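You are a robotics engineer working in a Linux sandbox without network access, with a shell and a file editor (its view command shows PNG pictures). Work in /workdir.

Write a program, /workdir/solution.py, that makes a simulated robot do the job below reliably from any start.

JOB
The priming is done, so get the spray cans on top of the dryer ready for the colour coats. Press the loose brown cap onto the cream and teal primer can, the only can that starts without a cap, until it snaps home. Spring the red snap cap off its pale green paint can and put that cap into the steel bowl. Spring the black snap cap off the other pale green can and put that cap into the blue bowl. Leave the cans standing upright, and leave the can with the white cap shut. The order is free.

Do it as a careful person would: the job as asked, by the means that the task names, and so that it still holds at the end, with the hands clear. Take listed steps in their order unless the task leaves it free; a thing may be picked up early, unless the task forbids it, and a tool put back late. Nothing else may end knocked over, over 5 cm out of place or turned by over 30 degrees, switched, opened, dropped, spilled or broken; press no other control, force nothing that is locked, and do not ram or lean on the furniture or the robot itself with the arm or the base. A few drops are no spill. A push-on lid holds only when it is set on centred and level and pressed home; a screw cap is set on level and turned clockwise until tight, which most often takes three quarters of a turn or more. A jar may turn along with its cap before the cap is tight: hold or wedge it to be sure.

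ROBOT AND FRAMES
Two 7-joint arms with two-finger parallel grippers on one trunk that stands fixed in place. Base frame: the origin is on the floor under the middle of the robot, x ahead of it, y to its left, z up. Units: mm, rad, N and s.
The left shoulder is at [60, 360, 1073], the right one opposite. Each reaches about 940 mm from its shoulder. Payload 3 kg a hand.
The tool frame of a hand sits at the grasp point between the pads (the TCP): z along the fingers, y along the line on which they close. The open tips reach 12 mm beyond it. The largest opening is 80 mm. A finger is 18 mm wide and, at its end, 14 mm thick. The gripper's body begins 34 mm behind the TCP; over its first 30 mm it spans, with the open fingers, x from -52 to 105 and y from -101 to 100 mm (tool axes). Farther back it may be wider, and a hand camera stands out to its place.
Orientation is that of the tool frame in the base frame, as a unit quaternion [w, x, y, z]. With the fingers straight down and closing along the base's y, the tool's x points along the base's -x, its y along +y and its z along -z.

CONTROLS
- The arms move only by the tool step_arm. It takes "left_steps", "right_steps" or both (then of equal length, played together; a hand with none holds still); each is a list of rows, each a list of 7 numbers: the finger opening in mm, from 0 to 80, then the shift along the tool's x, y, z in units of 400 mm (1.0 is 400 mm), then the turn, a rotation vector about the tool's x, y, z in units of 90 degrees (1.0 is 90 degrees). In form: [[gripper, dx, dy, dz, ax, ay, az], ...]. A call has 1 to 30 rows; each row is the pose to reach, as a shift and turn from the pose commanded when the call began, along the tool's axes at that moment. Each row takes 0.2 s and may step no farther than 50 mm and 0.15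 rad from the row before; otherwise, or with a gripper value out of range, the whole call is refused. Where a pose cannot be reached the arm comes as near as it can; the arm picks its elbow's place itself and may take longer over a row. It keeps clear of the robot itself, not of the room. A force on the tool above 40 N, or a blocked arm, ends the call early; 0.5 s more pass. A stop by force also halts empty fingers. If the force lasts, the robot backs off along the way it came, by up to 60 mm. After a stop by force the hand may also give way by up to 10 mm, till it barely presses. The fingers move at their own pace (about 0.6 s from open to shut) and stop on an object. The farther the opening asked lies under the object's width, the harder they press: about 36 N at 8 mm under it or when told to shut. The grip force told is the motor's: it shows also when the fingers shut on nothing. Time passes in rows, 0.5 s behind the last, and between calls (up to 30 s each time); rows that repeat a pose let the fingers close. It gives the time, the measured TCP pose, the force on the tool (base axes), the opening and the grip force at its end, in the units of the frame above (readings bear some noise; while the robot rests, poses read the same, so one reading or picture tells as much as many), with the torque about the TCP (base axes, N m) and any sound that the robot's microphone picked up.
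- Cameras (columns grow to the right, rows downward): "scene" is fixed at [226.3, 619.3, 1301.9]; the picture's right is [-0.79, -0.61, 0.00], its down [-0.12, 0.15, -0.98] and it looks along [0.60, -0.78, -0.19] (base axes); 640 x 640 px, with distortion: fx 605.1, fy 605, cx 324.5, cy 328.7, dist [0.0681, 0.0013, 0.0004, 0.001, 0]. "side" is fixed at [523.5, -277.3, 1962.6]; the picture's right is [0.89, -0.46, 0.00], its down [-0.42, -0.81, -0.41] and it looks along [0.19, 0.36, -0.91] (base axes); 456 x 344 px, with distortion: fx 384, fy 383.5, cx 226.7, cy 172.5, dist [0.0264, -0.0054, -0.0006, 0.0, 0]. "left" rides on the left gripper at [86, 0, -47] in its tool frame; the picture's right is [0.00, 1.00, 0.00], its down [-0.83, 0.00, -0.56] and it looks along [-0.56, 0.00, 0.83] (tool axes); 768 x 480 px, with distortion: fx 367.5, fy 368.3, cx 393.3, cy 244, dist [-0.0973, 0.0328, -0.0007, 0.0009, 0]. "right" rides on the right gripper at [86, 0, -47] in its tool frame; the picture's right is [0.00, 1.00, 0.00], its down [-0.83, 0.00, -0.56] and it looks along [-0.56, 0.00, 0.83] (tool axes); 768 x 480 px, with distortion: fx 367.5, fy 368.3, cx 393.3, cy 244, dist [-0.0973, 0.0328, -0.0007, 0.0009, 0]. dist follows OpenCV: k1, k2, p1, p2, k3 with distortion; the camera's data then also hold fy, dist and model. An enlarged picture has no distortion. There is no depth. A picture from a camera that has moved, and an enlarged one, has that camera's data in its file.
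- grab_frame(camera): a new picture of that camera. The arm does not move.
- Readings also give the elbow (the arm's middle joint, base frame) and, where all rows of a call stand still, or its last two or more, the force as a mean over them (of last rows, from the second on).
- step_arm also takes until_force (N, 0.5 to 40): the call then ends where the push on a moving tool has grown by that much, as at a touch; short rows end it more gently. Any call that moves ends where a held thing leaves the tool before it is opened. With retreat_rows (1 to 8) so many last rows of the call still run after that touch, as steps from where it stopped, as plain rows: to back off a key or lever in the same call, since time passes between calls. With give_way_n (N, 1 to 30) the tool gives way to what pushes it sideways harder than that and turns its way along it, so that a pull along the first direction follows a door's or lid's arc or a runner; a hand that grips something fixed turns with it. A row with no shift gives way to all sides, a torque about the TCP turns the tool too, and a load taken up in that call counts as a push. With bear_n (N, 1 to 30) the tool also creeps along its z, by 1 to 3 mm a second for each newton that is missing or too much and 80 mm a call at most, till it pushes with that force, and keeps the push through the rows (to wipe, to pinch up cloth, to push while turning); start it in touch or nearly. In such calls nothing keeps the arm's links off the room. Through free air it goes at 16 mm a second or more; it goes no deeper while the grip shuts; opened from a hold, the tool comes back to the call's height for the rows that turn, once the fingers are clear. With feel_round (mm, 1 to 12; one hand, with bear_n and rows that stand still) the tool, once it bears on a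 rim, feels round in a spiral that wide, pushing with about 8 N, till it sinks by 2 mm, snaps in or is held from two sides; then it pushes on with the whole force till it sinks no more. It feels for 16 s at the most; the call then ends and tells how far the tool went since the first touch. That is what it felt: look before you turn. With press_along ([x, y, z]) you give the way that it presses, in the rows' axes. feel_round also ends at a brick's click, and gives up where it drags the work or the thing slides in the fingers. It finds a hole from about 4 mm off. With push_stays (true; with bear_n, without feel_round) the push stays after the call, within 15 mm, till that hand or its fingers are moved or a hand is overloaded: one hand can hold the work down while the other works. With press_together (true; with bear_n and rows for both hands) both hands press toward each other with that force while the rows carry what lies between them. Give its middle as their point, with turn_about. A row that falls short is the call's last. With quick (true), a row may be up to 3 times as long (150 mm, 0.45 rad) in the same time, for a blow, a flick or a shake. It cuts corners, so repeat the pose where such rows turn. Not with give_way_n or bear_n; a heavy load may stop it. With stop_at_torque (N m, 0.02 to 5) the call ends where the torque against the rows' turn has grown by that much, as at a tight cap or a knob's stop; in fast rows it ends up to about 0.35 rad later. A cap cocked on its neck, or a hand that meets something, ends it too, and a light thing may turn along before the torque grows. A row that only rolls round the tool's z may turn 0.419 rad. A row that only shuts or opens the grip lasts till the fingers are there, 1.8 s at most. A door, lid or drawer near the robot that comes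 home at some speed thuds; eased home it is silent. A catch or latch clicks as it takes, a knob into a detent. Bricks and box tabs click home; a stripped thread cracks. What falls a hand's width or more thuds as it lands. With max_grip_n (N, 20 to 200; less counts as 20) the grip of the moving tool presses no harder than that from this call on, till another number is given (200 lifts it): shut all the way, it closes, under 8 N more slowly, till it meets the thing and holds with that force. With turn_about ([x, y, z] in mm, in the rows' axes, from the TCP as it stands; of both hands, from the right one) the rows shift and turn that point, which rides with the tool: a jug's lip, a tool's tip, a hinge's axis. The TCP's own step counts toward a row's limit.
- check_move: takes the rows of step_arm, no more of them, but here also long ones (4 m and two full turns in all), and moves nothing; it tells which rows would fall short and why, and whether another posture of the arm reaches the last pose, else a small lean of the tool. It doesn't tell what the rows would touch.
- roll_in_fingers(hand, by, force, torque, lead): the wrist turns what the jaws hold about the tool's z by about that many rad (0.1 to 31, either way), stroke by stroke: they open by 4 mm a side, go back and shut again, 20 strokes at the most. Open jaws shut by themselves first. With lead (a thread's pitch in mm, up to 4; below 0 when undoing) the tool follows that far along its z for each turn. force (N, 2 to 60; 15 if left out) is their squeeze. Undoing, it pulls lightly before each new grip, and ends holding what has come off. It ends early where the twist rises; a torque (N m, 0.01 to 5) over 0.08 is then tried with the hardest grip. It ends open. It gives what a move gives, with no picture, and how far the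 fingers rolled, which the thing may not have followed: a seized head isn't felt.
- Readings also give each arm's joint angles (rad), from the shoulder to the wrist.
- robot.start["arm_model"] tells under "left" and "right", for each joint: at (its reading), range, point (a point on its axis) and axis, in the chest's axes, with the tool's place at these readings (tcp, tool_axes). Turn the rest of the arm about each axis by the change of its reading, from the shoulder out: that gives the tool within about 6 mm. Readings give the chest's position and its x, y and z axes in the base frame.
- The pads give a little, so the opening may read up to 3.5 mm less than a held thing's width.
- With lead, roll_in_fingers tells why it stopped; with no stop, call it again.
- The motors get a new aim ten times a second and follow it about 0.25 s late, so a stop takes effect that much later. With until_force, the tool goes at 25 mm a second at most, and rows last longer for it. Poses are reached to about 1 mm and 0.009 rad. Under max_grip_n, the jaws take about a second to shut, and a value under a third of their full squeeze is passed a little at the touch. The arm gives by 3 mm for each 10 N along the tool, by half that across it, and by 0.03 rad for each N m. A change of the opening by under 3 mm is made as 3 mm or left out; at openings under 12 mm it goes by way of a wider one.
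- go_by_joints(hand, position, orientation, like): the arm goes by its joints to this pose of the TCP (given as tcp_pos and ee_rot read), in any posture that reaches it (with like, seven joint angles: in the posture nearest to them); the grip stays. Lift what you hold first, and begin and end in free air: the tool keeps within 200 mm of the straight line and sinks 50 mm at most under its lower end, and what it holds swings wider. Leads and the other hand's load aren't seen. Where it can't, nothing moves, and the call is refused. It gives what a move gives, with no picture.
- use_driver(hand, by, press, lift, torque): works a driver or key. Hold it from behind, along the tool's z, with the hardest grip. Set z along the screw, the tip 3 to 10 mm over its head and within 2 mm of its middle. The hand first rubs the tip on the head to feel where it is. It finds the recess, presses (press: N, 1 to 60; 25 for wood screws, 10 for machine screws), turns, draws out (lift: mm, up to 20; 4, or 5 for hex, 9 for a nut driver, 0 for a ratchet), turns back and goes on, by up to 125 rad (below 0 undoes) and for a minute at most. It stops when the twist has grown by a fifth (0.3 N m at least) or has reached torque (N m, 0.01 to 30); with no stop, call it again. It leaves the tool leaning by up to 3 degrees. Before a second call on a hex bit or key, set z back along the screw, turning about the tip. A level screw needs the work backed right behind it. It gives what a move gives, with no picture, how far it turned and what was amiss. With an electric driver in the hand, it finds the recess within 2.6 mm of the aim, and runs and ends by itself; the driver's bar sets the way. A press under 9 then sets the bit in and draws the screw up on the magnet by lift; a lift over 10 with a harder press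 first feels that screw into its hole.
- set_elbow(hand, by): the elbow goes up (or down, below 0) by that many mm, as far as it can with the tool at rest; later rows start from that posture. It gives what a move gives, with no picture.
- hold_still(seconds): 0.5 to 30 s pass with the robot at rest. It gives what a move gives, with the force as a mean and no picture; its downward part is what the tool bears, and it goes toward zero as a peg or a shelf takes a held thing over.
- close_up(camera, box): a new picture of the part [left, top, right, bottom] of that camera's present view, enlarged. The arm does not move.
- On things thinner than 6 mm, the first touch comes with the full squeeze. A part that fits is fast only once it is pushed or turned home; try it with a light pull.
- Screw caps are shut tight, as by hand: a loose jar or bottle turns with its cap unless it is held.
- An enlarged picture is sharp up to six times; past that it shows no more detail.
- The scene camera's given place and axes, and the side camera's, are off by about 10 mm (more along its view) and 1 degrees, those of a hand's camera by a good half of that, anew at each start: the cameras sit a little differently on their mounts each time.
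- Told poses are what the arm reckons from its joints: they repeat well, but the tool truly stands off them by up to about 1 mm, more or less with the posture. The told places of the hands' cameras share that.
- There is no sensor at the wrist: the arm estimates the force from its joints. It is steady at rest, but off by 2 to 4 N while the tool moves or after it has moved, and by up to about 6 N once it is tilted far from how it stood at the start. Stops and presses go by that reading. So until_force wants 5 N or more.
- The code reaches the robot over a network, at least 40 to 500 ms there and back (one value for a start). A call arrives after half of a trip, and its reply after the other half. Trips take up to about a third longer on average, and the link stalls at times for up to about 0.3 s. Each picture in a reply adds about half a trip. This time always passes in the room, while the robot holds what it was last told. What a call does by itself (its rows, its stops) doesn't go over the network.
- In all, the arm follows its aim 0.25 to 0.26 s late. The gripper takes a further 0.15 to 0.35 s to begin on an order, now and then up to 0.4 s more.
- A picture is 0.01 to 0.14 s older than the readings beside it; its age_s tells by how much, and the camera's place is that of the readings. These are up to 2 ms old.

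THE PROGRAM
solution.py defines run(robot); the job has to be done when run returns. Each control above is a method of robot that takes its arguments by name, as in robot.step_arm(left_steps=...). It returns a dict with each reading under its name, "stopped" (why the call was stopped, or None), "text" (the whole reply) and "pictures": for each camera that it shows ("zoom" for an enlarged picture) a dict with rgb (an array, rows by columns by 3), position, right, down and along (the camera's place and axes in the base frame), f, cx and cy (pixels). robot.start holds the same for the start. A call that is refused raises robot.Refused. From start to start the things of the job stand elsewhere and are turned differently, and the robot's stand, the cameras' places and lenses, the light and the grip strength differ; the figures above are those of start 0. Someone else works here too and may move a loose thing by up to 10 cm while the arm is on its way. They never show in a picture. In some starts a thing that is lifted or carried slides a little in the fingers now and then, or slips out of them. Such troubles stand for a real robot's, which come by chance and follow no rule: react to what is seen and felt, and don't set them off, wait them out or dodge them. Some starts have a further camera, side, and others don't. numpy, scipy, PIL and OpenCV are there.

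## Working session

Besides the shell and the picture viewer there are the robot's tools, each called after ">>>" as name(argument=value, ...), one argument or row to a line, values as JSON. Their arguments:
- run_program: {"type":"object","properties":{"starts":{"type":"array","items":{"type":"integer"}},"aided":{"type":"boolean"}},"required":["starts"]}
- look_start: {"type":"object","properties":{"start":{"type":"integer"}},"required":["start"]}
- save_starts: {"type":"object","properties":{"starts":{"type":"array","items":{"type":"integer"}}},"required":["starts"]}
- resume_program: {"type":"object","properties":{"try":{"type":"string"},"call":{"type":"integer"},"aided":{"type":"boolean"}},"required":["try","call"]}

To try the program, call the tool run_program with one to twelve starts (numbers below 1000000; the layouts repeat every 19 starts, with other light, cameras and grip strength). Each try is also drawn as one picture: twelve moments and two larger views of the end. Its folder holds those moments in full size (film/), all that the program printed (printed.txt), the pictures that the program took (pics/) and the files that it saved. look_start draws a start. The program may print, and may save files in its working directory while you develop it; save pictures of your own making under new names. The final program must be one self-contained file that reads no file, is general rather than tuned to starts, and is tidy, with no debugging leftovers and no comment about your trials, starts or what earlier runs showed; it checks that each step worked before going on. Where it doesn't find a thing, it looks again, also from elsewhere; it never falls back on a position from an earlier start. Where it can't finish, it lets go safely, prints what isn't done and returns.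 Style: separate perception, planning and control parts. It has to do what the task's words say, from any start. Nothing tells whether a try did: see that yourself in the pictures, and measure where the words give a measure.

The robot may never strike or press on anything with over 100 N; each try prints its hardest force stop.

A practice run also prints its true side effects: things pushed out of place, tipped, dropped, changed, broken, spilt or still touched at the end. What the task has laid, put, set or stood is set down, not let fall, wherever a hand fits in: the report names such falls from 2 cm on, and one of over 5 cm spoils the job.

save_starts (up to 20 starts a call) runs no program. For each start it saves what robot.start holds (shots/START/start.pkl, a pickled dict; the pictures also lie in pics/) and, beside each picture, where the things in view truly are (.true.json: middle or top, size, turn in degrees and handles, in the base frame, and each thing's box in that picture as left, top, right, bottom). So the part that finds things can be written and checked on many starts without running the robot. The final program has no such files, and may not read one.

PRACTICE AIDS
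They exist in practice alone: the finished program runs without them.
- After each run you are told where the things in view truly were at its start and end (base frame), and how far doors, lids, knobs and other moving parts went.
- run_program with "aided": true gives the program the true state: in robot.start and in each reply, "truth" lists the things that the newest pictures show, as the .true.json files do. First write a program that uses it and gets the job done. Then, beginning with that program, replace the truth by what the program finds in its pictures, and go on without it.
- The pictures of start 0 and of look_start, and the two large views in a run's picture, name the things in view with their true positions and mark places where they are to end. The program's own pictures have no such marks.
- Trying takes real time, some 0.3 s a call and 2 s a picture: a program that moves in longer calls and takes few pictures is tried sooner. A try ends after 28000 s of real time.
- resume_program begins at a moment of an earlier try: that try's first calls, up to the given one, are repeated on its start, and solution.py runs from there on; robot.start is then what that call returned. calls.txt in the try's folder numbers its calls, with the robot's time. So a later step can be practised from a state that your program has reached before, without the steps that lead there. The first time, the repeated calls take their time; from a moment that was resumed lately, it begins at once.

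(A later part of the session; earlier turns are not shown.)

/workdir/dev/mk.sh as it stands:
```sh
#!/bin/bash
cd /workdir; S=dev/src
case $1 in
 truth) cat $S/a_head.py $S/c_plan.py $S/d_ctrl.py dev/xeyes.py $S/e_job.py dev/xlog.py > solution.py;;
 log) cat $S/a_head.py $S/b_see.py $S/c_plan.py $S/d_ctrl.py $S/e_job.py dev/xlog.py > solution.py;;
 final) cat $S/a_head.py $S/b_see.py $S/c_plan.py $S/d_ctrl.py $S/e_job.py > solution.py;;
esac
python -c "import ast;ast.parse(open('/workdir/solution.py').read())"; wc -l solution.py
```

```bash
cd /workdir && sed -n 296,395p dev/src/c_plan.py; cat dev/off.py dev/cam.py dev/mont.py; ls runs; ls runs/011_start0 runs/011_start0/pics | head -80
```

```text
    for reach in sorted(reaches, key=lambda reach: -reach.merit):
        if len(chosen) < count and all(norm(reach.posture - other.posture) > apart for other in chosen):
            chosen.append(reach)
    return chosen


@dataclass
class Family:
    """Tool poses that would do for a step. poses(values) gives places, axes, the ways back, and merits."""
    title: str
    low: tuple
    high: tuple
    poses: object
    cans: tuple = ()           # the cans and caps that the hand is meant to come close to
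    caps: tuple = ()
    enough: float = 30.0

    def near(self, space):
        return replace(space, world=space.world.without(self.cans, self.caps), grasp=None)

    def pose(self, reach):
        """Place, axes and way back of the member that corresponds to a reach."""
        places, axes, backs, _ = self.poses(*np.clip(reach.values[:-1], self.low, self.high)[:, None])
        return places[0], axes[0], np.reshape(backs, 3)


GRIP_DEPTH = 12.0              # the tool's point lies this far under the top of an upright cap that it grips
PALM_ROOM = 28.0               # and the cap may reach this far behind it
STEEPEST_GRIP = 0.8
CAN_AHEAD = 3.0                # a can's axis lies this far beyond the tool's point in a side grip
OVER_CAP, BEFORE_CAN, OVER_BOWL = 66.0, 90.0, 75.0     # lengths of the straight ways in
HOLD_REACH = 870.0             # a can this near to its shoulder is easy for a hand to hold


def usual_grasp(tilt):
    """Where a cap is to lie in the tool's frame: gripped near the end that faces the palm, and clear of the palm."""
    axis = np.stack([np.sin(tilt), 0 * tilt, -np.cos(tilt)], -1)
    along = (CAP_HEIGHT / 2 - GRIP_DEPTH) * np.clip(3 * np.cos(tilt), -1, 1)
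    behind = CAP_HEIGHT / 2 * abs(np.cos(tilt)) - along * np.cos(tilt) + CAP_RADIUS * abs(np.sin(tilt))
    return Cap(np.multiply.outer(np.maximum(behind - PALM_ROOM, 0), UP) - np.expand_dims(along, -1) * axis, axis)


def cap_grips(world, name, tilt, urge=60.0):
    """Grips across a cap's diameter, best liked when the cap would be upright at that tilt of the tool."""
    cap = world.cap(name)

    def poses(yaw, swing):
        if abs(cap.axis[2]) < 0.7:
            yaw = np.arctan2(cap.axis[1], cap.axis[0]) + np.pi * (yaw > 0)
        axes = tool_axes(yaw, swing)
        held = np.arctan2(axes[..., 0] @ cap.axis, -axes[..., 2] @ cap.axis)
        return cap.middle - turn(axes, usual_grasp(held).middle), axes, OVER_CAP * UP, -urge * abs(wrap(held - tilt))
    return Family(f"the {name} can's cap", (-np.pi, -STEEPEST_GRIP), (np.pi, STEEPEST_GRIP), poses,
                  cans=(name,) * (name in world.capped), caps=(name,))


def side_grips(arm, world, name):
    """Level grips round a can's body, with the camera above."""
    xy = world.cans[name]

    def poses(yaw, dip, height):
        places = above(xy, 0) + height[:, None] * UP - CAN_AHEAD * heading(yaw)
        return places, tool_axes(yaw, np.pi / 2 - dip), -BEFORE_CAN * heading(yaw), -20 * dip
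    bearing = arm.bearing(xy)
    return Family(f"the {name} can's side", (bearing - 1.8, 0.0, 75.0), (bearing + 1.8, 0.1, SHOULDER[name] - 20),
                  poses, cans=(name,))


def cap_drops(title, xy, floor, grasp=None, urge=15.0):
    """Poses that stand a held cap near xy on a floor of that height or, if need be, just short of it."""
    def poses(yaw, tilt, x, y, short):
        held = grasp or usual_grasp(tilt.clip(-STEEPEST_GRIP, STEEPEST_GRIP))
        lean = abs(wrap(tilt - np.arctan2(held.axis[..., 0], -held.axis[..., 2])))
        off = 24 * np.stack([x, y, 0 * x], -1) / np.maximum(1, np.hypot(x, y))[:, None]
        height = CAP_HEIGHT / 2 * abs(np.cos(lean)) + CAP_RADIUS * np.sin(lean) + short.clip(0)
        axes = tool_axes(yaw, tilt)
        places = above(xy, floor) + off + height[:, None] * UP - turn(axes, held.middle)
        fall = 0.9 * short.clip(0) + 5 * (height - CAP_HEIGHT / 2 - 17).clip(0)
        return places, axes, OVER_BOWL * UP, -0.15 * norm(off) - urge * lean - fall - 4 * abs(tilt - 0.2)
    return Family(title, (-np.pi, -0.9, -1.0, -1.0, -10.0), (np.pi, 0.95, 1.0, 1.0, 14.0), poses)


def cap_presses(world, name, grasp=None):
    """Poses that have a held cap level on its can."""
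    def poses(yaw, tilt):
        axes = tool_axes(yaw, tilt)
        places = world.seat(name).middle - turn(axes, (grasp or usual_grasp(tilt)).middle)
        return places, axes, OVER_CAP * UP, -3 * abs(tilt - 0.25)
    tilts = (grasp.tilt, grasp.tilt) if grasp else (-0.2, STEEPEST_GRIP)
    return Family(f"the {name} can's top", (-np.pi, tilts[0]), (np.pi, tilts[1]), poses, cans=(name,))


def deliveries(world, name, grasp=None):
    """Poses that have a cap at its goal. With no grasp given, each has the grasp that suits it."""
    if name in BOWL_FOR:
        return cap_drops(f"the {BOWL_FOR[name]} bowl", world.bowls[BOWL_FOR[name]], BOWL_FLOOR, grasp)
    return cap_presses(world, name, grasp)


def waiting_places(world, tilt):
import sys; sys.path.insert(0,'/workdir/dev')
import cam
from cam import load,truth,OFF
for f in ('a_head','b_see','c_plan','d_ctrl','e_job'):
    try: exec(compile(open(f'/workdir/dev/src/{f}.py').read(),f,'exec'))
    except FileNotFoundError: pass
np.set_printoptions(precision=2,suppress=True,linewidth=200)
TN={'primer':'primer can','red':'red paint can','black':'black paint can','steel':'dog food bowl','blue':'dog water bowl'}
def tworld(i):
    th=truth(i%19); g=lambda n:np.array(th[n]['centre'][:2]); o=np.array(OFF[i%19],float)
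    return World(Dryer(o+[500,-370],0.),{**{n:g(TN[n]) for n in('primer','red','black')},'white':o+[990,200]},{n:g(TN[n]) for n in('steel','blue')},{'primer':Cap(above(o+[660,210],24),UP)})
ST=load(0); AL,AR=Arm('left',ST),Arm('right',ST)
import numpy as np,cv2,pickle,json,glob
def proj(p,P):
    P=np.asarray(P,float)-np.asarray(p['position'])
    z=P@np.asarray(p['along']); x=(P@np.asarray(p['right']))/z; y=(P@np.asarray(p['down']))/z
    k1,k2,p1,p2,k3=p.get('dist',[0]*5); r2=x*x+y*y; k=1+k1*r2+k2*r2*r2+k3*r2**3
    xd=x*k+2*p1*x*y+p2*(r2+2*x*x); yd=y*k+p1*(r2+2*y*y)+2*p2*x*y
    u=p['f']*xd+p['cx']; v=p.get('fy',p['f'])*yd+p['cy']
    bad=(z<=0)|(r2>3)
    return np.stack([np.where(bad,-1e4,u),np.where(bad,-1e4,v)],-1)
def ray(p,uv):
    K=np.array([[p['f'],0,p['cx']],[0,p.get('fy',p['f']),p['cy']],[0,0,1]])
    n=cv2.undistortPoints(np.array(uv,float).reshape(-1,1,2),K,np.array(p.get('dist',[0]*5),float)).reshape(-1,2)
    d=n[:,:1]*np.array(p['right'])+n[:,1:]*np.array(p['down'])+np.array(p['along'])
    return d/np.linalg.norm(d,axis=1,keepdims=True)
def onplane(p,uv,ax,val):
    d=ray(p,uv); o=np.array(p['position']); return o+d*((val-o[ax])/d[:,ax])[:,None]
def load(i): return pickle.load(open(f'/workdir/shots/{i}/start.pkl','rb'))
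def truth(i):
    th={}
    for f in glob.glob(f'/workdir/shots/{i}/pics/*.true.json'):
        for t in json.load(open(f))['things']: th[t['name']]=t
    return th
def ortho(p,ax,val,ar,br,s=1.0,off=(0,0,0),grid=True):
    a=np.arange(ar[0],ar[1],s*np.sign(ar[1]-ar[0])); b=np.arange(br[0],br[1],s*np.sign(br[1]-br[0]))
    A,B=np.meshgrid(a,b,indexing='ij'); V=np.full_like(A,val)
    P={2:(A,B,V),1:(B,V,A),0:(V,B,A)}[ax]
    uv=proj(p,np.stack(P,-1)+np.array(off)).astype(np.float32)
    im=cv2.remap(np.ascontiguousarray(p['rgb'][:,:,::-1]),uv[...,0],uv[...,1],cv2.INTER_LINEAR)
    if grid:
        for i,v in enumerate(a):
            if abs(v/100-round(v/100))*100<s/2-1e-6: im[i,::4]=(0,255,255); cv2.putText(im,str(int(round(v))),(0,i),0,0.4,(0,255,0))
        for i,v in enumerate(b):
            if abs(v/100-round(v/100))*100<s/2-1e-6: im[::4,i]=(0,255,255); cv2.putText(im,str(int(round(v))),(i,12),0,0.4,(0,255,0))
    return im
OFF={0:(0,0),1:(-150,0),2:(-150,-100),3:(0,0),4:(-50,50),5:(-50,0),6:(-100,0),7:(0,50),8:(-100,0),9:(-50,50),10:(-150,0),11:(0,-50),12:(-50,0),13:(-150,0),14:(-100,50),15:(0,0),16:(0,-50),17:(-100,-50),18:(0,50)}
import pickle,numpy as np,cv2
S=[pickle.load(open(f'shots/{i}/start.pkl','rb')) for i in range(20)]
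def mont(cam,idx,cols,sz,name):
    ims=[]
    for i in idx:
        p=S[i]['pictures'].get(cam)
        im=cv2.resize(p['rgb'][:,:,::-1],sz,interpolation=cv2.INTER_AREA) if p else np.zeros((sz[1],sz[0],3),np.uint8)
        im=im.copy();cv2.putText(im,str(i),(5,25),0,0.9,(0,255,255),2);ims.append(im)
    while len(ims)%cols: ims.append(ims[0]*0)
    cv2.imwrite(name,np.vstack([np.hstack(ims[r:r+cols]) for r in range(0,len(ims),cols)]))
mont('scene',range(20),5,(400,400),'dev/m_scene.png')
mont('side',range(20),5,(400,300),'dev/m_side.png')
mont('right',range(20),4,(480,300),'dev/m_right.png')
mont('left',range(20),4,(480,300),'dev/m_left.png')
002_start0
003_start0
004_start0
005_start0
006_start0
007_start0
008_start0
009_start0
010_start0
011_start0
runs/011_start0:
calls.txt
film
film.png
log.txt
pics
printed.txt
shots.pkl
solution.py

runs/011_start0/pics:
000_left.json
000_left.png
000_right.json
000_right.png
000_scene.json
000_scene.png
000_side.json
000_side.png
006_left.json
006_left.png
007_right.json
007_right.png
011_left.json
011_left.png
013_left.json
013_left.png
017_left.json
017_left.png
022_right.json
022_right.png
024_right.json
024_right.png
028_right.json
028_right.png
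038_left.json
038_left.png
039_right.json
039_right.png
041_right.json
041_right.png
050_left.json
050_left.png
051_right.json
051_right.png
054_left.json
054_left.png
080_left.json
080_left.png
081_right.json
081_right.png
083_left.json
083_left.png
095_left.json
095_left.png
096_right.json
096_right.png
101_left.json
101_left.png
102_right.json
102_right.png
104_right.json
104_right.png
126_left.json
126_left.png
127_right.json
127_right.png
129_left.json
129_left.png
138_left.json
138_left.png
139_right.json
139_right.png
141_right.json
141_right.png
164_left.json
164_left.png
165_right.json
165_right.png
167_right.json
```

```bash
cd /workdir && cat > dev/mp.py <<'E'
import sys,cv2,numpy as np,glob
# montage: mp.py out cols w file...
out,cols,w=sys.argv[1],int(sys.argv[2]),int(sys.argv[3]); ims=[]
for f in sys.argv[4:]:
    im=cv2.imread(f); im=cv2.resize(im,(w,int(w*480/768)),interpolation=cv2.INTER_AREA); cv2.putText(im,f.split('/')[-1][:-4],(5,18),0,0.6,(0,0,255),2); ims.append(im)
while len(ims)%cols: ims.append(ims[0]*0)
cv2.imwrite(out,np.vstack([np.hstack(ims[r:r+cols]) for r in range(0,len(ims),cols)]))
E
python dev/mp.py /tmp/a.png 2 768 runs/011_start0/pics/0{06,07,11,22,13,24,17,28}_*.png
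```

```text
(no output)
```

View /tmp/a.png

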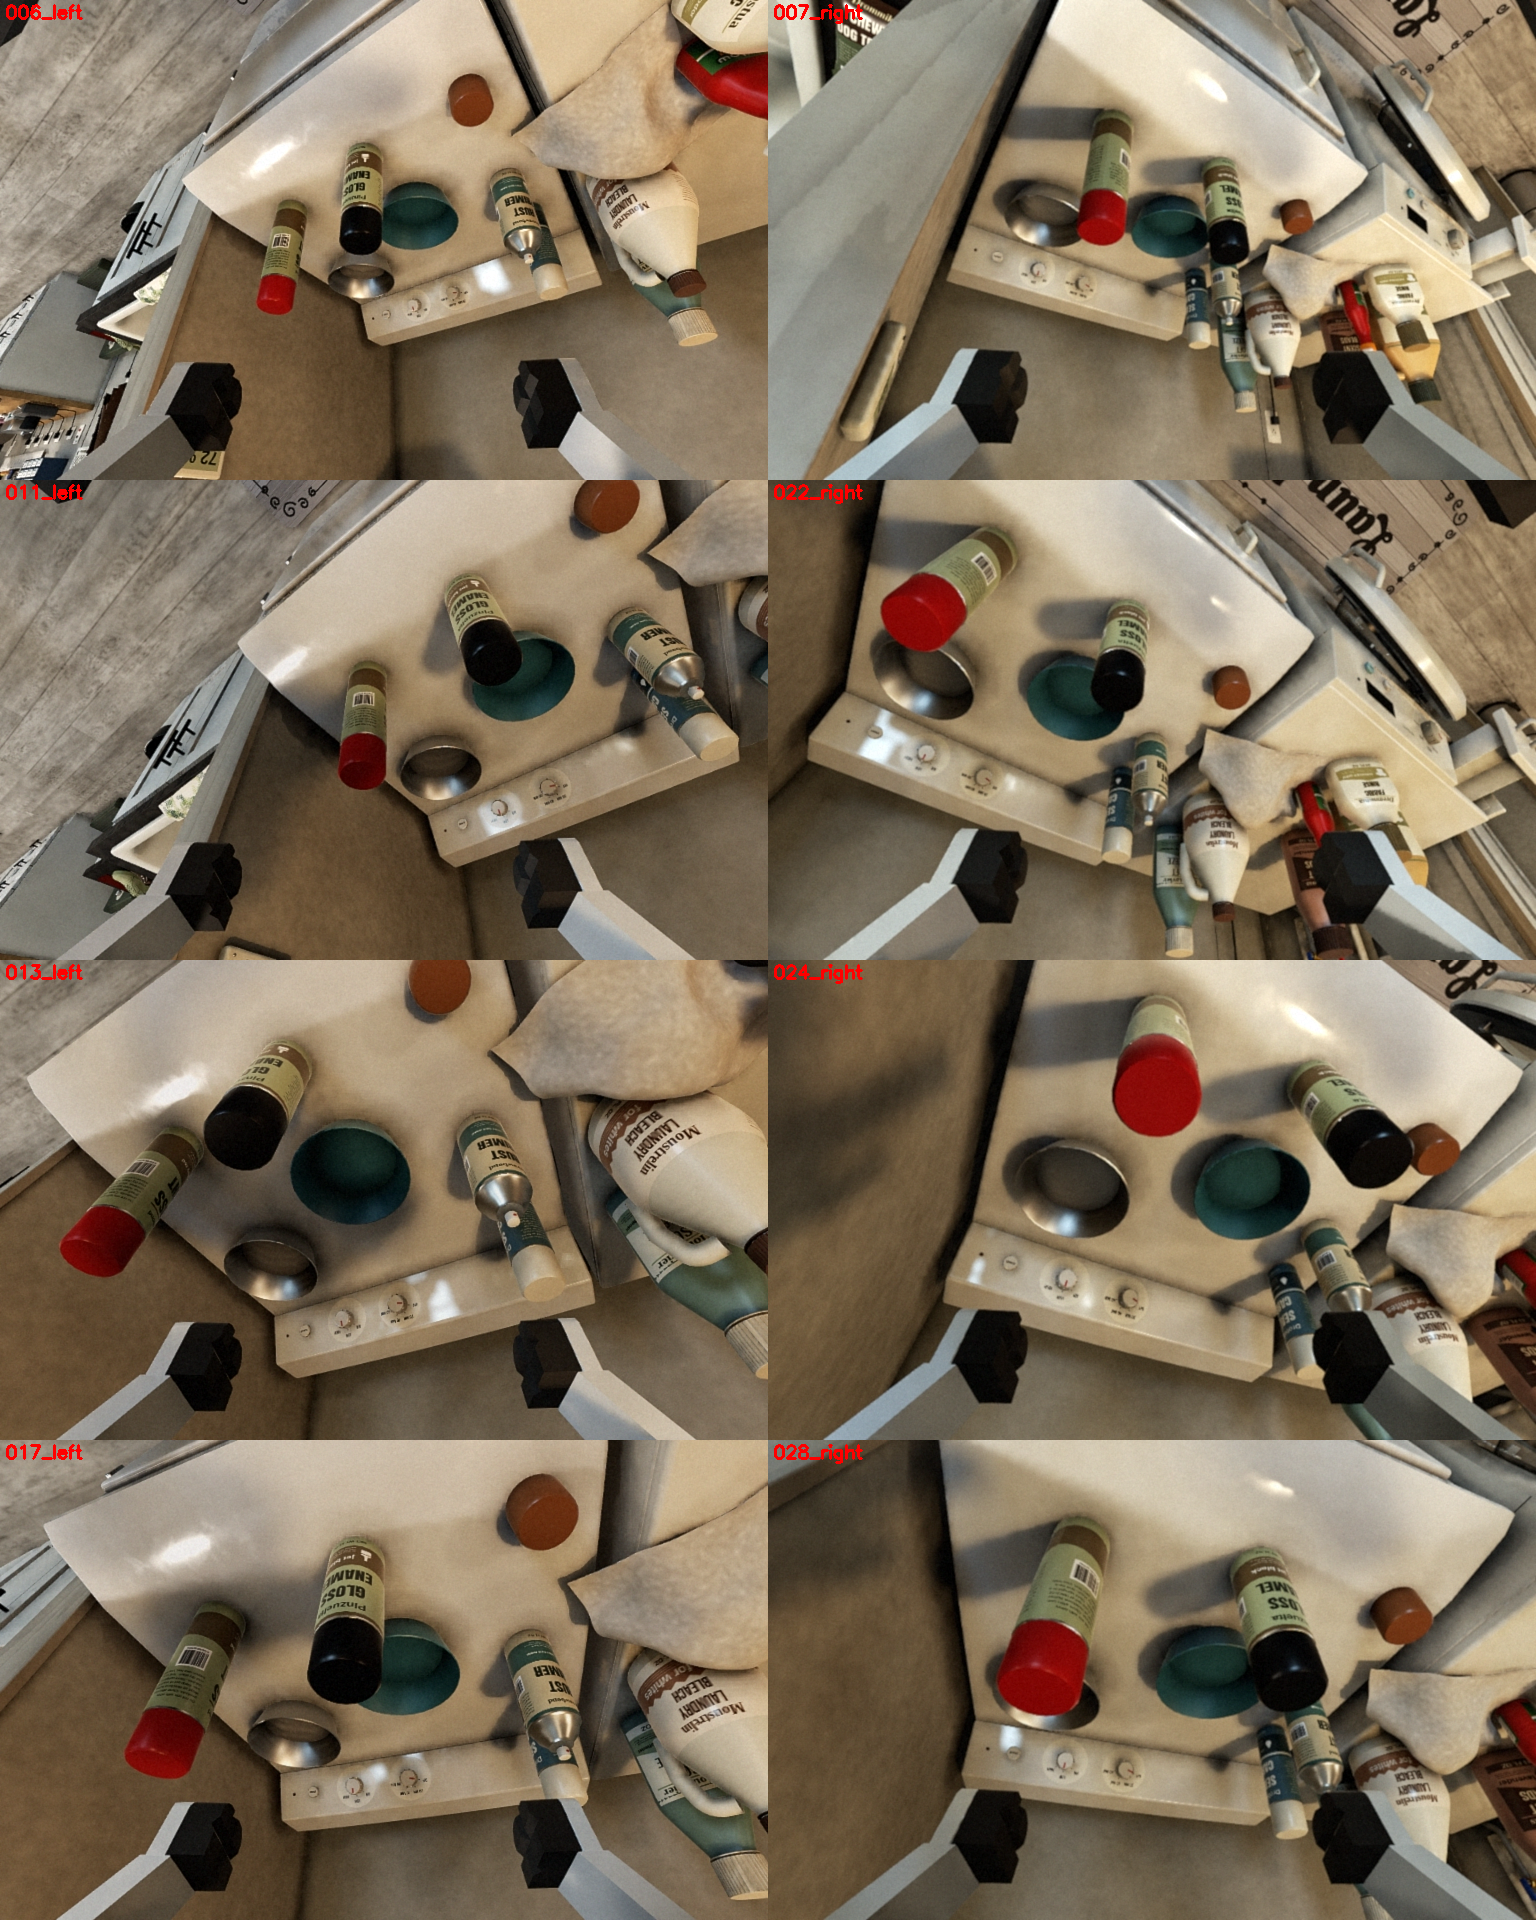

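```bash
cd /workdir && dev/mk.sh truth
```

```text
1317 solution.py
```

>>> run_program(
  starts=[5,8,11,12,13,16],
  aided=true,
)

```text
start 5: the program ran to its end; ended at 422 s after 211 calls; force stops 0; side effects: none; picture: runs/012_start5/film.png
truly, at the start (base frame, mm): primer can middle [712.0, 182.0, 1007.0], turned -84.0 degrees; red paint can middle [599.0, -89.0, 1023.0], turned 112.0 degrees; red paint can cap middle [599.0, -89.0, 1116.0], turned 112.0 degrees; dog food bowl middle [925.0, -227.0, 935.0], turned 50.0 degrees; black paint can middle [753.0, -139.0, 1007.0], turned 92.0 degrees; black paint can cap middle [753.0, -139.0, 1084.0], turned 92.0 degrees; dog water bowl middle [836.0, 9.0, 938.0], turned -81.0 degrees; primer can cap middle [610.0, 210.0, 934.0], turned 0.0 degrees; fabric rinse bottle cap middle [585.0, 520.0, 1146.0], turned -48.0 degrees
truly, at the end (base frame, mm): primer can middle [710.0, 182.0, 1007.0], turned -81.0 degrees; red paint can middle [599.0, -89.0, 1023.0], turned 112.0 degrees; red paint can cap middle [897.0, -244.0, 938.0], turned 54.0 degrees; dog food bowl middle [925.0, -227.0, 935.0], turned 50.0 degrees; black paint can middle [754.0, -139.0, 1007.0], turned 92.0 degrees; black paint can cap middle [831.0, 9.0, 938.0], turned 53.0 degrees; dog water bowl middle [836.0, 9.0, 938.0], turned -81.0 degrees
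truly, parts that move: dryer door turns from 0 (shut) to 130 (open) degrees: 0 at the start, 0 to 0 on the way, 0 at the end; dryer heat dial turns from 0 (shut) to 100 (open) degrees: 50 at the start, 50 to 50 on the way, 50 at the end; dryer timer turns from 0 (shut) to 150 (open) degrees: 0 at the start, 0 to 0 on the way, 0 at the end; dryer start button slides from 0 (shut) to 4 (open) mm: -0 at the start, -0 to -0 on the way, -0 at the end; washer start button slides from 0 (shut) to 4 (open) mm: -0 at the start, -0 to -0 on the way, -0 at the end; washer power button slides from 0 (shut) to 4 (open) mm: -0 at the start, -0 to -0 on the way, -0 at the end
  carry_out (28.9, 'red', 'right', -0.66, -1, {}, True)
    45 right ['heard: pop']
  carry_out (146.2, 'black', 'right', 0.71, -2, {'primer': array([592.,  74.])}, True)
  move_can (146.2, 'primer', array([712., 182.]), array([592.,  74.]))
    119 right ['heard: pop']
SLID black [-7.8  0.  12.2] [-2.8  0.6 11.5] 22 293.7
  move_can (322.5, 'primer', array([592.,  74.]), array([712. , 182.9]))
MOVED cap black [830.8   8.7 947.3] {'name': 'black paint can cap', 'centre': [831.0, 9.0, 938.0], 'size': [65.0, 65.0, 48.0], 'yaw': 53.0, 'tilt': 0, 'foot_top_z': [914.0, 962.0]} 333.3
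    167 right ['stopped in row 4 (right hand): the force on the tool changed by as much as was asked; the ']
  carry_out (369.1, 'primer', 'left', 0.25, 30, {}, True)
    202 left ['heard: snap']
not done: []

start 8: the program ran to its end; ended at 344 s after 212 calls; force stops 0; side effects: none; picture: runs/012_start8/film.png
truly, at the start (base frame, mm): primer can middle [750.0, 166.0, 1007.0], turned 179.0 degrees; red paint can middle [568.0, -235.0, 1023.0], turned 12.0 degrees; red paint can cap middle [568.0, -235.0, 1116.0], turned 12.0 degrees; dog food bowl middle [858.0, -265.0, 935.0], turned -2.0 degrees; black paint can middle [625.0, 6.0, 1007.0], turned -99.0 degrees; black paint can cap middle [625.0, 6.0, 1084.0], turned -99.0 degrees; dog water bowl middle [921.0, -2.0, 938.0], turned -102.0 degrees; primer can cap middle [560.0, 210.0, 934.0], turned 0.0 degrees; fabric rinse bottle cap middle [535.0, 520.0, 1146.0], turned -48.0 degrees; white pressing cloth middle [686.0, 398.0, 995.0], its own corners [[655.0, 239.0, 937.0], [752.0, 389.0, 970.0], [765.0, 544.0, 971.0], [544.0, 466.0, 971.0]], 51% lying open; stain spray trigger middle [651.0, 550.0, 1150.0], turned to -0.0 degrees (shut 0.0, open 20.0); seal conditioner can cap middle [890.0, 200.0, 1091.0], turned 0.0 degrees; bleach jug middle [809.0, 379.0, 1090.0], turned -55.0 degrees; fabric rinse bottle middle [535.0, 520.0, 1069.0], turned -48.0 degrees; stain spray middle [640.0, 520.0, 1083.0], turned -110.0 degrees
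truly, at the end (base frame, mm): primer can middle [750.0, 166.0, 1007.0], turned 179.0 degrees; red paint can middle [567.0, -235.0, 1023.0], turned 12.0 degrees; red paint can cap middle [856.0, -264.0, 938.0], turned 160.0 degrees; dog food bowl middle [858.0, -265.0, 935.0], turned -2.0 degrees; black paint can middle [625.0, 7.0, 1007.0], turned -100.0 degrees; black paint can cap middle [899.0, -14.0, 938.0], turned 138.0 degrees; dog water bowl middle [920.0, -2.0, 938.0], turned -103.0 degrees
truly, parts that move: stain spray trigger turns from 0 (shut) to 20 (open) degrees: -0 at the start, -0 to -0 on the way, -0 at the end; washer start button slides from 0 (shut) to 4 (open) mm: -0 at the start, -0 to -0 on the way, -0 at the end; dryer heat dial turns from 0 (shut) to 100 (open) degrees: 50 at the start, 50 to 50 on the way, 50 at the end; dryer start button slides from 0 (shut) to 4 (open) mm: -0 at the start, -0 to -0 on the way, -0 at the end; dryer timer turns from 0 (shut) to 150 (open) degrees: 0 at the start, 0 to 0 on the way, 0 at the end; dryer door turns from 0 (shut) to 130 (open) degrees: 0 at the start, 0 to 0 on the way, 0 at the end; washer power button slides from 0 (shut) to 4 (open) mm: -0 at the start, -0 to -0 on the way, -0 at the end
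   DEVIATED 3 0.48 [1.21, -1.07, -0.32, 1.96, -0.43, 1.86, 0.2]
  carry_out (34.0, 'red', 'right', 0.3, 22, {}, True)
    51 right ['heard: pop']
  carry_out (130.8, 'black', 'right', -0.68, -8, {'black': array([601.,  54.])}, True)
  move_can (130.8, 'black', array([625.,   6.]), array([601.,  54.]))
    127 right ['heard: pop']
  move_can (254.9, 'black', array([601.,  54.]), array([624.9,   6.1]))
   DEVIATED 173 0.63 [1.12, -0.9, -0.24, 1.97, -0.3, 1.72, 0.25]
  carry_out (289.6, 'primer', 'left', 0.25, 29, {}, True)
    202 left ['heard: snap']
not done: []

start 11: the program ran to its end; ended at 534 s after 270 calls; force stops 0; side effects: none; picture: runs/012_start11/film.png
truly, at the start (base frame, mm): primer can middle [710.0, 67.0, 1007.0], turned -48.0 degrees; red paint can middle [727.0, -309.0, 1023.0], turned -74.0 degrees; red paint can cap middle [727.0, -309.0, 1116.0], turned -74.0 degrees; dog food bowl middle [931.0, -252.0, 935.0], turned -92.0 degrees; black paint can middle [664.0, -87.0, 1007.0], turned -10.0 degrees; black paint can cap middle [664.0, -87.0, 1084.0], turned -10.0 degrees; dog water bowl middle [874.0, -6.0, 938.0], turned 167.0 degrees; fabric rinse bottle cap middle [635.0, 470.0, 1146.0], turned -48.0 degrees; primer can cap middle [660.0, 160.0, 934.0], turned 0.0 degrees; fabric rinse bottle middle [635.0, 470.0, 1069.0], turned -48.0 degrees; white pressing cloth middle [786.0, 348.0, 995.0], its own corners [[755.0, 189.0, 937.0], [852.0, 339.0, 970.0], [865.0, 494.0, 971.0], [644.0, 416.0, 971.0]], 51% lying open; stain spray trigger middle [751.0, 500.0, 1150.0], turned to -0.0 degrees (shut 0.0, open 20.0); stain spray middle [740.0, 470.0, 1083.0], turned -110.0 degrees; bleach jug middle [909.0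, 329.0, 1090.0], turned -55.0 degrees; washer start button middle [489.0, 368.0, 881.0], slid to -0.0 (shut 0.0, open 4.0); laundry detergent jug cap middle [700.0, 600.0, 1239.0], turned -48.0 degrees
truly, at the end (base frame, mm): primer can middle [710.0, 67.0, 1007.0], turned -47.0 degrees; red paint can middle [726.0, -308.0, 1023.0], turned -76.0 degrees; red paint can cap middle [921.0, -254.0, 938.0], turned 125.0 degrees; dog food bowl middle [931.0, -252.0, 935.0], turned -92.0 degrees; black paint can middle [664.0, -88.0, 1007.0], turned -10.0 degrees; black paint can cap middle [862.0, -12.0, 938.0], turned -153.0 degrees; dog water bowl middle [874.0, -6.0, 938.0], turned 167.0 degrees
truly, parts that move: stain spray trigger turns from 0 (shut) to 20 (open) degrees: -0 at the start, -0 to -0 on the way, -0 at the end; washer start button slides from 0 (shut) to 4 (open) mm: -0 at the start, -0 to -0 on the way, -0 at the end; dryer heat dial turns from 0 (shut) to 100 (open) degrees: 50 at the start, 50 to 50 on the way, 50 at the end; dryer start button slides from 0 (shut) to 4 (open) mm: -0 at the start, -0 to -0 on the way, -0 at the end; dryer door turns from 0 (shut) to 130 (open) degrees: 0 at the start, 0 to 0 on the way, 0 at the end; washer power button slides from 0 (shut) to 4 (open) mm: -0 at the start, -0 to -0 on the way, -0 at the end; dryer timer turns from 0 (shut) to 150 (open) degrees: 0 at the start, 0 to 0 on the way, 0 at the end
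  carry_out (34.6, 'red', 'right', -0.43, 9, {'red': array([ 643., -285.])}, True)
  move_can (34.6, 'red', array([ 727., -309.]), array([ 643., -285.]))
    72 right ['heard: pop']
  move_can (207.1, 'red', array([ 643., -284.]), array([ 726.8, -309.4]))
    119 right ['stopped in row 4 (right hand): the force on the tool changed by as much as was asked; the ']
  carry_out (253.8, 'black', 'right', -0.48, 4, {'black': array([ 640., -171.])}, True)
  move_can (253.8, 'black', array([664., -87.]), array([ 640., -171.]))
    176 right ['heard: pop']
    202 right ['stopped in row 10 (right hand): the force on the tool changed by as much as was asked; the']
  move_can (416.3, 'black', array([ 640., -171.]), array([663.9, -86.8]))
  carry_out (460.1, 'primer', 'left', 0.23, 27, {}, True)
    261 left ['heard: snap']
not done: []

start 12: the program ran to its end; ended at 424 s after 203 calls; force stops 0; side effects: none; picture: runs/012_start12/film.png
truly, at the start (base frame, mm): primer can middle [807.0, 162.0, 1007.0], turned -112.0 degrees; red paint can middle [623.0, -52.0, 1023.0], turned -109.0 degrees; red paint can cap middle [623.0, -52.0, 1116.0], turned -109.0 degrees; dog food bowl middle [964.0, -270.0, 935.0], turned -44.0 degrees; black paint can middle [622.0, 109.0, 1007.0], turned 142.0 degrees; black paint can cap middle [622.0, 109.0, 1084.0], turned 142.0 degrees; dog water bowl middle [831.0, -45.0, 938.0], turned 85.0 degrees; fabric rinse bottle cap middle [585.0, 520.0, 1146.0], turned -48.0 degrees
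truly, at the end (base frame, mm): primer can middle [807.0, 162.0, 1007.0], turned -112.0 degrees; red paint can middle [623.0, -52.0, 1023.0], turned -109.0 degrees; red paint can cap middle [946.0, -268.0, 938.0], turned 161.0 degrees; dog food bowl middle [964.0, -270.0, 935.0], turned -44.0 degrees; black paint can middle [623.0, 109.0, 1007.0], turned 142.0 degrees; black paint can cap middle [830.0, -58.0, 938.0], turned 92.0 degrees; dog water bowl middle [831.0, -45.0, 938.0], turned 85.0 degrees
truly, parts that move: washer start button slides from 0 (shut) to 4 (open) mm: -0 at the start, -0 to -0 on the way, -0 at the end; washer power button slides from 0 (shut) to 4 (open) mm: -0 at the start, -0 to -0 on the way, -0 at the end; stain spray trigger turns from 0 (shut) to 20 (open) degrees: -0 at the start, -0 to -0 on the way, -0 at the end; dryer heat dial turns from 0 (shut) to 100 (open) degrees: 50 at the start, 50 to 50 on the way, 50 at the end; dryer timer turns from 0 (shut) to 150 (open) degrees: 0 at the start, 0 to 0 on the way, 0 at the end; dryer start button slides from 0 (shut) to 4 (open) mm: -0 at the start, -0 to -0 on the way, -0 at the end; dryer door turns from 0 (shut) to 130 (open) degrees: 0 at the start, 0 to 0 on the way, 0 at the end
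  carry_out (34.5, 'black', 'right', -0.59, 13, {}, True)
    48 right ['heard: pop']
    67 right ['stopped in row 10 (right hand): the force on the tool changed by as much as was asked; the']
  carry_out (144.1, 'red', 'right', -0.59, 12, {}, True)
    100 right ['heard: pop']
  carry_out (253.3, 'primer', 'left', 0.29, 18, {'black': array([682.,  37.])}, True)
  move_can (253.3, 'black', array([622., 109.]), array([682.,  37.]))
    173 left ['heard: snap']
  move_can (376.1, 'black', array([682.,  38.]), array([622., 109.]))
not done: []

start 13: the program ran to its end; ended at 409 s after 233 calls; force stops 0; side effects: none; picture: runs/012_start13/film.png
truly, at the start (base frame, mm): primer can middle [752.0, 187.0, 1007.0], turned -28.0 degrees; red paint can middle [661.0, 5.0, 1023.0], turned 160.0 degrees; red paint can cap middle [661.0, 5.0, 1116.0], turned 160.0 degrees; dog food bowl middle [606.0, -275.0, 935.0], turned -67.0 degrees; black paint can middle [524.0, 11.0, 1007.0], turned 64.0 degrees; black paint can cap middle [524.0, 11.0, 1084.0], turned 64.0 degrees; dog water bowl middle [891.0, 23.0, 938.0], turned 8.0 degrees; fabric rinse bottle cap middle [485.0, 520.0, 1146.0], turned -48.0 degrees; primer can cap middle [510.0, 210.0, 934.0], turned 0.0 degrees; stain spray trigger middle [601.0, 550.0, 1150.0], turned to -0.0 degrees (shut 0.0, open 20.0); white pressing cloth middle [636.0, 398.0, 995.0], its own corners [[605.0, 239.0, 937.0], [702.0, 389.0, 970.0], [715.0, 544.0, 971.0], [494.0, 466.0, 971.0]], 51% lying open; stain spray middle [590.0, 520.0, 1083.0], turned -110.0 degrees; bleach jug middle [759.0, 379.0, 1090.0], turned -55.0 degrees; fabric rinse bottle middle [485.0, 520.0, 1069.0], turned -48.0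 degrees; seal conditioner can cap middle [840.0, 200.0, 1091.0], turned 0.0 degrees
truly, at the end (base frame, mm): primer can middle [752.0, 187.0, 1007.0], turned -28.0 degrees; red paint can middle [661.0, 5.0, 1023.0], turned 160.0 degrees; red paint can cap middle [606.0, -275.0, 938.0], turned 163.0 degrees; dog food bowl middle [606.0, -275.0, 935.0], turned -67.0 degrees; black paint can middle [524.0, 11.0, 1007.0], turned 64.0 degrees; black paint can cap middle [876.0, 11.0, 938.0], turned -142.0 degrees; dog water bowl middle [891.0, 23.0, 938.0], turned 8.0 degrees
truly, parts that move: stain spray trigger turns from 0 (shut) to 20 (open) degrees: -0 at the start, -0 to -0 on the way, -0 at the end; dryer timer turns from 0 (shut) to 150 (open) degrees: 0 at the start, 0 to 0 on the way, 0 at the end; dryer heat dial turns from 0 (shut) to 100 (open) degrees: 50 at the start, 50 to 50 on the way, 50 at the end; dryer start button slides from 0 (shut) to 4 (open) mm: -0 at the start, -0 to -0 on the way, -0 at the end; dryer door turns from 0 (shut) to 130 (open) degrees: 0 at the start, 0 to 0 on the way, 0 at the end; washer start button slides from 0 (shut) to 4 (open) mm: -0 at the start, -0 to -0 on the way, -0 at the end; washer power button slides from 0 (shut) to 4 (open) mm: -0 at the start, -0 to -0 on the way, -0 at the end
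   DEVIATED 34 0.97 [1.83, -1.24, -0.25, 1.92, -0.66, 2.19, 0.65]
  carry_out (47.4, 'red', 'left', 0.32, 23, {}, True)
    62 left ['heard: pop']
   DEVIATED 74 1.05 [1.9, -1.27, -0.23, 1.92, -0.68, 2.23, 0.71]
  carry_out (162.4, 'black', 'right', -0.61, -2, {'red': array([637.,  76.])}, True)
  move_can (162.4, 'red', array([661.,   4.]), array([637.,  76.]))
   DEVIATED 116 1.05 [1.9, -1.27, -0.23, 1.92, -0.68, 2.23, 0.71]
    142 right ['heard: pop']
   DEVIATED 153 0.99 [1.84, -1.09, -0.3, 1.92, -0.62, 2.03, 0.72]
   DEVIATED 171 1.05 [1.9, -1.27, -0.23, 1.92, -0.68, 2.23, 0.71]
  move_can (308.5, 'red', array([637.,  76.]), array([661.3,   4.2]))
   DEVIATED 193 1.05 [1.9, -1.27, -0.23, 1.92, -0.68, 2.23, 0.71]
  carry_out (351.2, 'primer', 'left', 0.26, 29, {}, True)
    222 left ['heard: snap']
not done: []

start 16: the program ran to its end; ended at 304 s after 160 calls; force stops 0; side effects: none; picture: runs/012_start16/film.png
truly, at the start (base frame, mm): primer can middle [760.0, 145.0, 1007.0], turned -2.0 degrees; red paint can middle [636.0, -105.0, 1023.0], turned -92.0 degrees; red paint can cap middle [636.0, -105.0, 1116.0], turned -92.0 degrees; dog food bowl middle [943.0, -249.0, 935.0], turned 11.0 degrees; black paint can middle [654.0, 26.0, 1007.0], turned -44.0 degrees; black paint can cap middle [654.0, 26.0, 1084.0], turned -44.0 degrees; dog water bowl middle [914.0, 0.0, 938.0], turned -80.0 degrees; fabric rinse bottle cap middle [635.0, 470.0, 1146.0], turned -48.0 degrees
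truly, at the end (base frame, mm): primer can middle [760.0, 145.0, 1007.0], turned -2.0 degrees; red paint can middle [636.0, -104.0, 1023.0], turned -92.0 degrees; red paint can cap middle [933.0, -252.0, 938.0], turned -127.0 degrees; dog food bowl middle [943.0, -249.0, 935.0], turned 11.0 degrees; black paint can middle [654.0, 27.0, 1007.0], turned -44.0 degrees; black paint can cap middle [895.0, -17.0, 938.0], turned -18.0 degrees; dog water bowl middle [909.0, -1.0, 938.0], turned -81.0 degrees
truly, parts that move: dryer door turns from 0 (shut) to 130 (open) degrees: 0 at the start, 0 to 0 on the way, 0 at the end; dryer heat dial turns from 0 (shut) to 100 (open) degrees: 50 at the start, 50 to 50 on the way, 50 at the end; dryer start button slides from 0 (shut) to 4 (open) mm: -0 at the start, -0 to -0 on the way, -0 at the end; dryer timer turns from 0 (shut) to 150 (open) degrees: 0 at the start, 0 to 0 on the way, 0 at the end; washer start button slides from 0 (shut) to 4 (open) mm: -0 at the start, -0 to -0 on the way, -0 at the end; washer power button slides from 0 (shut) to 4 (open) mm: -0 at the start, -0 to -0 on the way, -0 at the end
  carry_out (30.2, 'red', 'right', -0.52, 17, {}, True)
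    46 right ['heard: pop']
  carry_out (122.8, 'black', 'right', -0.62, -18, {}, True)
    97 right ['heard: pop']
  carry_out (247.3, 'primer', 'left', -0.11, 28, {}, True)
    152 left ['heard: snap']
not done: []
```

```bash
cd /workdir; ls runs; grep -n "grab_frame" runs/012_start5/log.txt | cut -c1-330 | sed -n 20,36p
```

```text
002_start0
003_start0
004_start0
005_start0
006_start0
007_start0
008_start0
009_start0
010_start0
011_start0
012_start11
012_start12
012_start13
012_start16
012_start5
012_start8
77:77 182.6 grab_frame left [360.1, 225.6, 1414.6] F [0.2, 1.0, 1.4] w 79.9 0.1   [('primer can', [712.0, 182.0, 1007.0], 0), ('red paint can', [599.0, -89.0, 1023.0], 0), ('red paint can cap', [897.0, -244.0, 938.0], 0), ('black paint can', [753.0, -139.0, 1007.0], 0), ('black paint can cap', [753.0, -139.0, 1084.0], 0), ('prim
78:78 182.6 grab_frame right [533.8, 141.9, 1181.9] F [3.0, 1.7, -4.3] w 79.5 0.0   [('primer can', [712.0, 182.0, 1007.0], 0), ('red paint can', [599.0, -89.0, 1023.0], 0), ('red paint can cap', [897.0, -244.0, 938.0], 0), ('black paint can', [753.0, -139.0, 1007.0], 0), ('black paint can cap', [753.0, -139.0, 1084.0], 0), ('pr
80:80 186.5 grab_frame right [618.2, 184.6, 1040.0] F [2.6, 2.1, -4.1] w 79.5 0.0   [('primer can', [712.0, 182.0, 1007.0], 0), ('red paint can', [599.0, -89.0, 1023.0], 0), ('red paint can cap', [897.0, -244.0, 938.0], 0), ('black paint can', [753.0, -139.0, 1007.0], 0), ('black paint can cap', [753.0, -139.0, 1084.0], 0), ('pr
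98:98 225.6 grab_frame left [692.5, -55.9, 1228.6] F [1.1, 2.6, 0.0] w 79.9 0.1   [('primer can', [592.0, 74.0, 1007.0], 0), ('red paint can', [599.0, -89.0, 1023.0], 0), ('red paint can cap', [897.0, -244.0, 938.0], 0), ('black paint can', [753.0, -139.0, 1007.0], 0), ('black paint can cap', [753.0, -139.0, 1084.0], 0), ('prime
99:99 225.6 grab_frame right [360.6, -310.6, 1414.3] F [1.3, -0.2, -2.7] w 79.9 0.0   [('primer can', [592.0, 74.0, 1007.0], 0), ('red paint can', [599.0, -89.0, 1023.0], 0), ('red paint can cap', [897.0, -244.0, 938.0], 0), ('black paint can', [753.0, -139.0, 1007.0], 0), ('black paint can cap', [753.0, -139.0, 1084.0], 0), ('p
101:101 230.0 grab_frame left [772.1, -48.7, 1040.3] F [1.1, 1.6, 1.5] w 79.9 0.0   [('primer can', [592.0, 74.0, 1007.0], 0), ('red paint can', [599.0, -89.0, 1023.0], 0), ('red paint can cap', [897.0, -244.0, 938.0], 0), ('black paint can', [753.0, -139.0, 1007.0], 0), ('black paint can cap', [753.0, -139.0, 1084.0], 0), ('pri
110:110 246.2 grab_frame left [754.6, -135.8, 1039.3] F [-0.2, 2.5, 0.8] w 65.2 39.0   [('primer can', [592.0, 74.0, 1007.0], 0), ('red paint can', [599.0, -89.0, 1023.0], 0), ('red paint can cap', [897.0, -244.0, 938.0], 0), ('black paint can', [754.0, -139.0, 1007.0], 0), ('black paint can cap', [754.0, -139.0, 1084.0], 0), ('
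111:111 246.2 grab_frame right [747.2, -134.7, 1178.4] F [1.9, 0.5, -1.8] w 79.9 0.1   [('primer can', [592.0, 74.0, 1007.0], 0), ('red paint can', [599.0, -89.0, 1023.0], 0), ('red paint can cap', [897.0, -244.0, 938.0], 0), ('black paint can', [754.0, -139.0, 1007.0], 0), ('black paint can cap', [754.0, -139.0, 1084.0], 0), ('
113:113 247.9 grab_frame right [753.6, -140.5, 1164.3] F [2.3, 1.0, -2.3] w 79.9 0.0   [('primer can', [592.0, 74.0, 1007.0], 0), ('red paint can', [599.0, -89.0, 1023.0], 0), ('red paint can cap', [897.0, -244.0, 938.0], 0), ('black paint can', [754.0, -139.0, 1007.0], 0), ('black paint can cap', [754.0, -139.0, 1084.0], 0), ('
137:137 293.7 grab_frame left [360.4, 225.7, 1414.2] F [-1.3, 0.1, 2.0] w 79.9 0.0   [('primer can', [592.0, 74.0, 1007.0], 0), ('red paint can', [599.0, -89.0, 1023.0], 0), ('red paint can cap', [897.0, -244.0, 938.0], 0), ('black paint can', [754.0, -139.0, 1007.0], 0), ('black paint can cap', [779.0, -52.0, 1213.0], 22), ('pr
138:138 293.7 grab_frame right [777.4, -52.3, 1224.7] F [2.0, 0.2, -2.0] w 59.4 39.1   [('primer can', [592.0, 74.0, 1007.0], 0), ('red paint can', [599.0, -89.0, 1023.0], 0), ('red paint can cap', [897.0, -244.0, 938.0], 0), ('black paint can', [754.0, -139.0, 1007.0], 0), ('black paint can cap', [779.0, -52.0, 1213.0], 22), ('
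140:140 298.0 grab_frame right [829.3, 7.2, 1035.8] F [1.9, -0.8, -2.0] w 59.4 38.3   [('primer can', [592.0, 74.0, 1007.0], 0), ('red paint can', [599.0, -89.0, 1023.0], 0), ('red paint can cap', [897.0, -244.0, 938.0], 0), ('black paint can', [754.0, -139.0, 1007.0], 0), ('black paint can cap', [831.0, 8.0, 1023.0], 22), ('pri
158:158 333.3 grab_frame left [359.9, 225.6, 1414.4] F [-0.5, 2.0, 0.8] w 79.9 0.0   [('primer can', [592.0, 74.0, 1007.0], 0), ('red paint can', [599.0, -89.0, 1023.0], 0), ('red paint can cap', [897.0, -244.0, 938.0], 0), ('black paint can', [754.0, -139.0, 1007.0], 0), ('black paint can cap', [831.0, 9.0, 938.0], 0), ('primer
159:159 333.3 grab_frame right [495.5, 85.7, 1056.0] F [2.7, 0.9, -3.3] w 79.9 0.1   [('primer can', [592.0, 74.0, 1007.0], 0), ('red paint can', [599.0, -89.0, 1023.0], 0), ('red paint can cap', [897.0, -244.0, 938.0], 0), ('black paint can', [754.0, -139.0, 1007.0], 0), ('black paint can cap', [831.0, 9.0, 938.0], 0), ('primer
161:161 335.0 grab_frame right [499.2, 79.9, 1040.5] F [2.1, 1.8, -4.2] w 79.9 0.1   [('primer can', [592.0, 74.0, 1007.0], 0), ('red paint can', [599.0, -89.0, 1023.0], 0), ('red paint can cap', [897.0, -244.0, 938.0], 0), ('black paint can', [754.0, -139.0, 1007.0], 0), ('black paint can cap', [831.0, 9.0, 938.0], 0), ('primer
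176:176 369.1 grab_frame left [359.9, 225.5, 1414.3] F [-0.6, 1.1, 1.0] w 79.9 0.0   [('primer can', [711.0, 183.0, 1007.0], 0), ('red paint can', [599.0, -89.0, 1023.0], 0), ('red paint can cap', [897.0, -244.0, 938.0], 0), ('black paint can', [754.0, -139.0, 1007.0], 0), ('black paint can cap', [831.0, 9.0, 938.0], 0)]
177:177 369.1 grab_frame right [360.0, -311.3, 1414.4] F [1.0, -0.8, -1.5] w 79.9 0.0   [('primer can', [711.0, 183.0, 1007.0], 0), ('red paint can', [599.0, -89.0, 1023.0], 0), ('red paint can cap', [897.0, -244.0, 938.0], 0), ('black paint can', [754.0, -139.0, 1007.0], 0), ('black paint can cap', [831.0, 9.0, 938.0], 0)]
```

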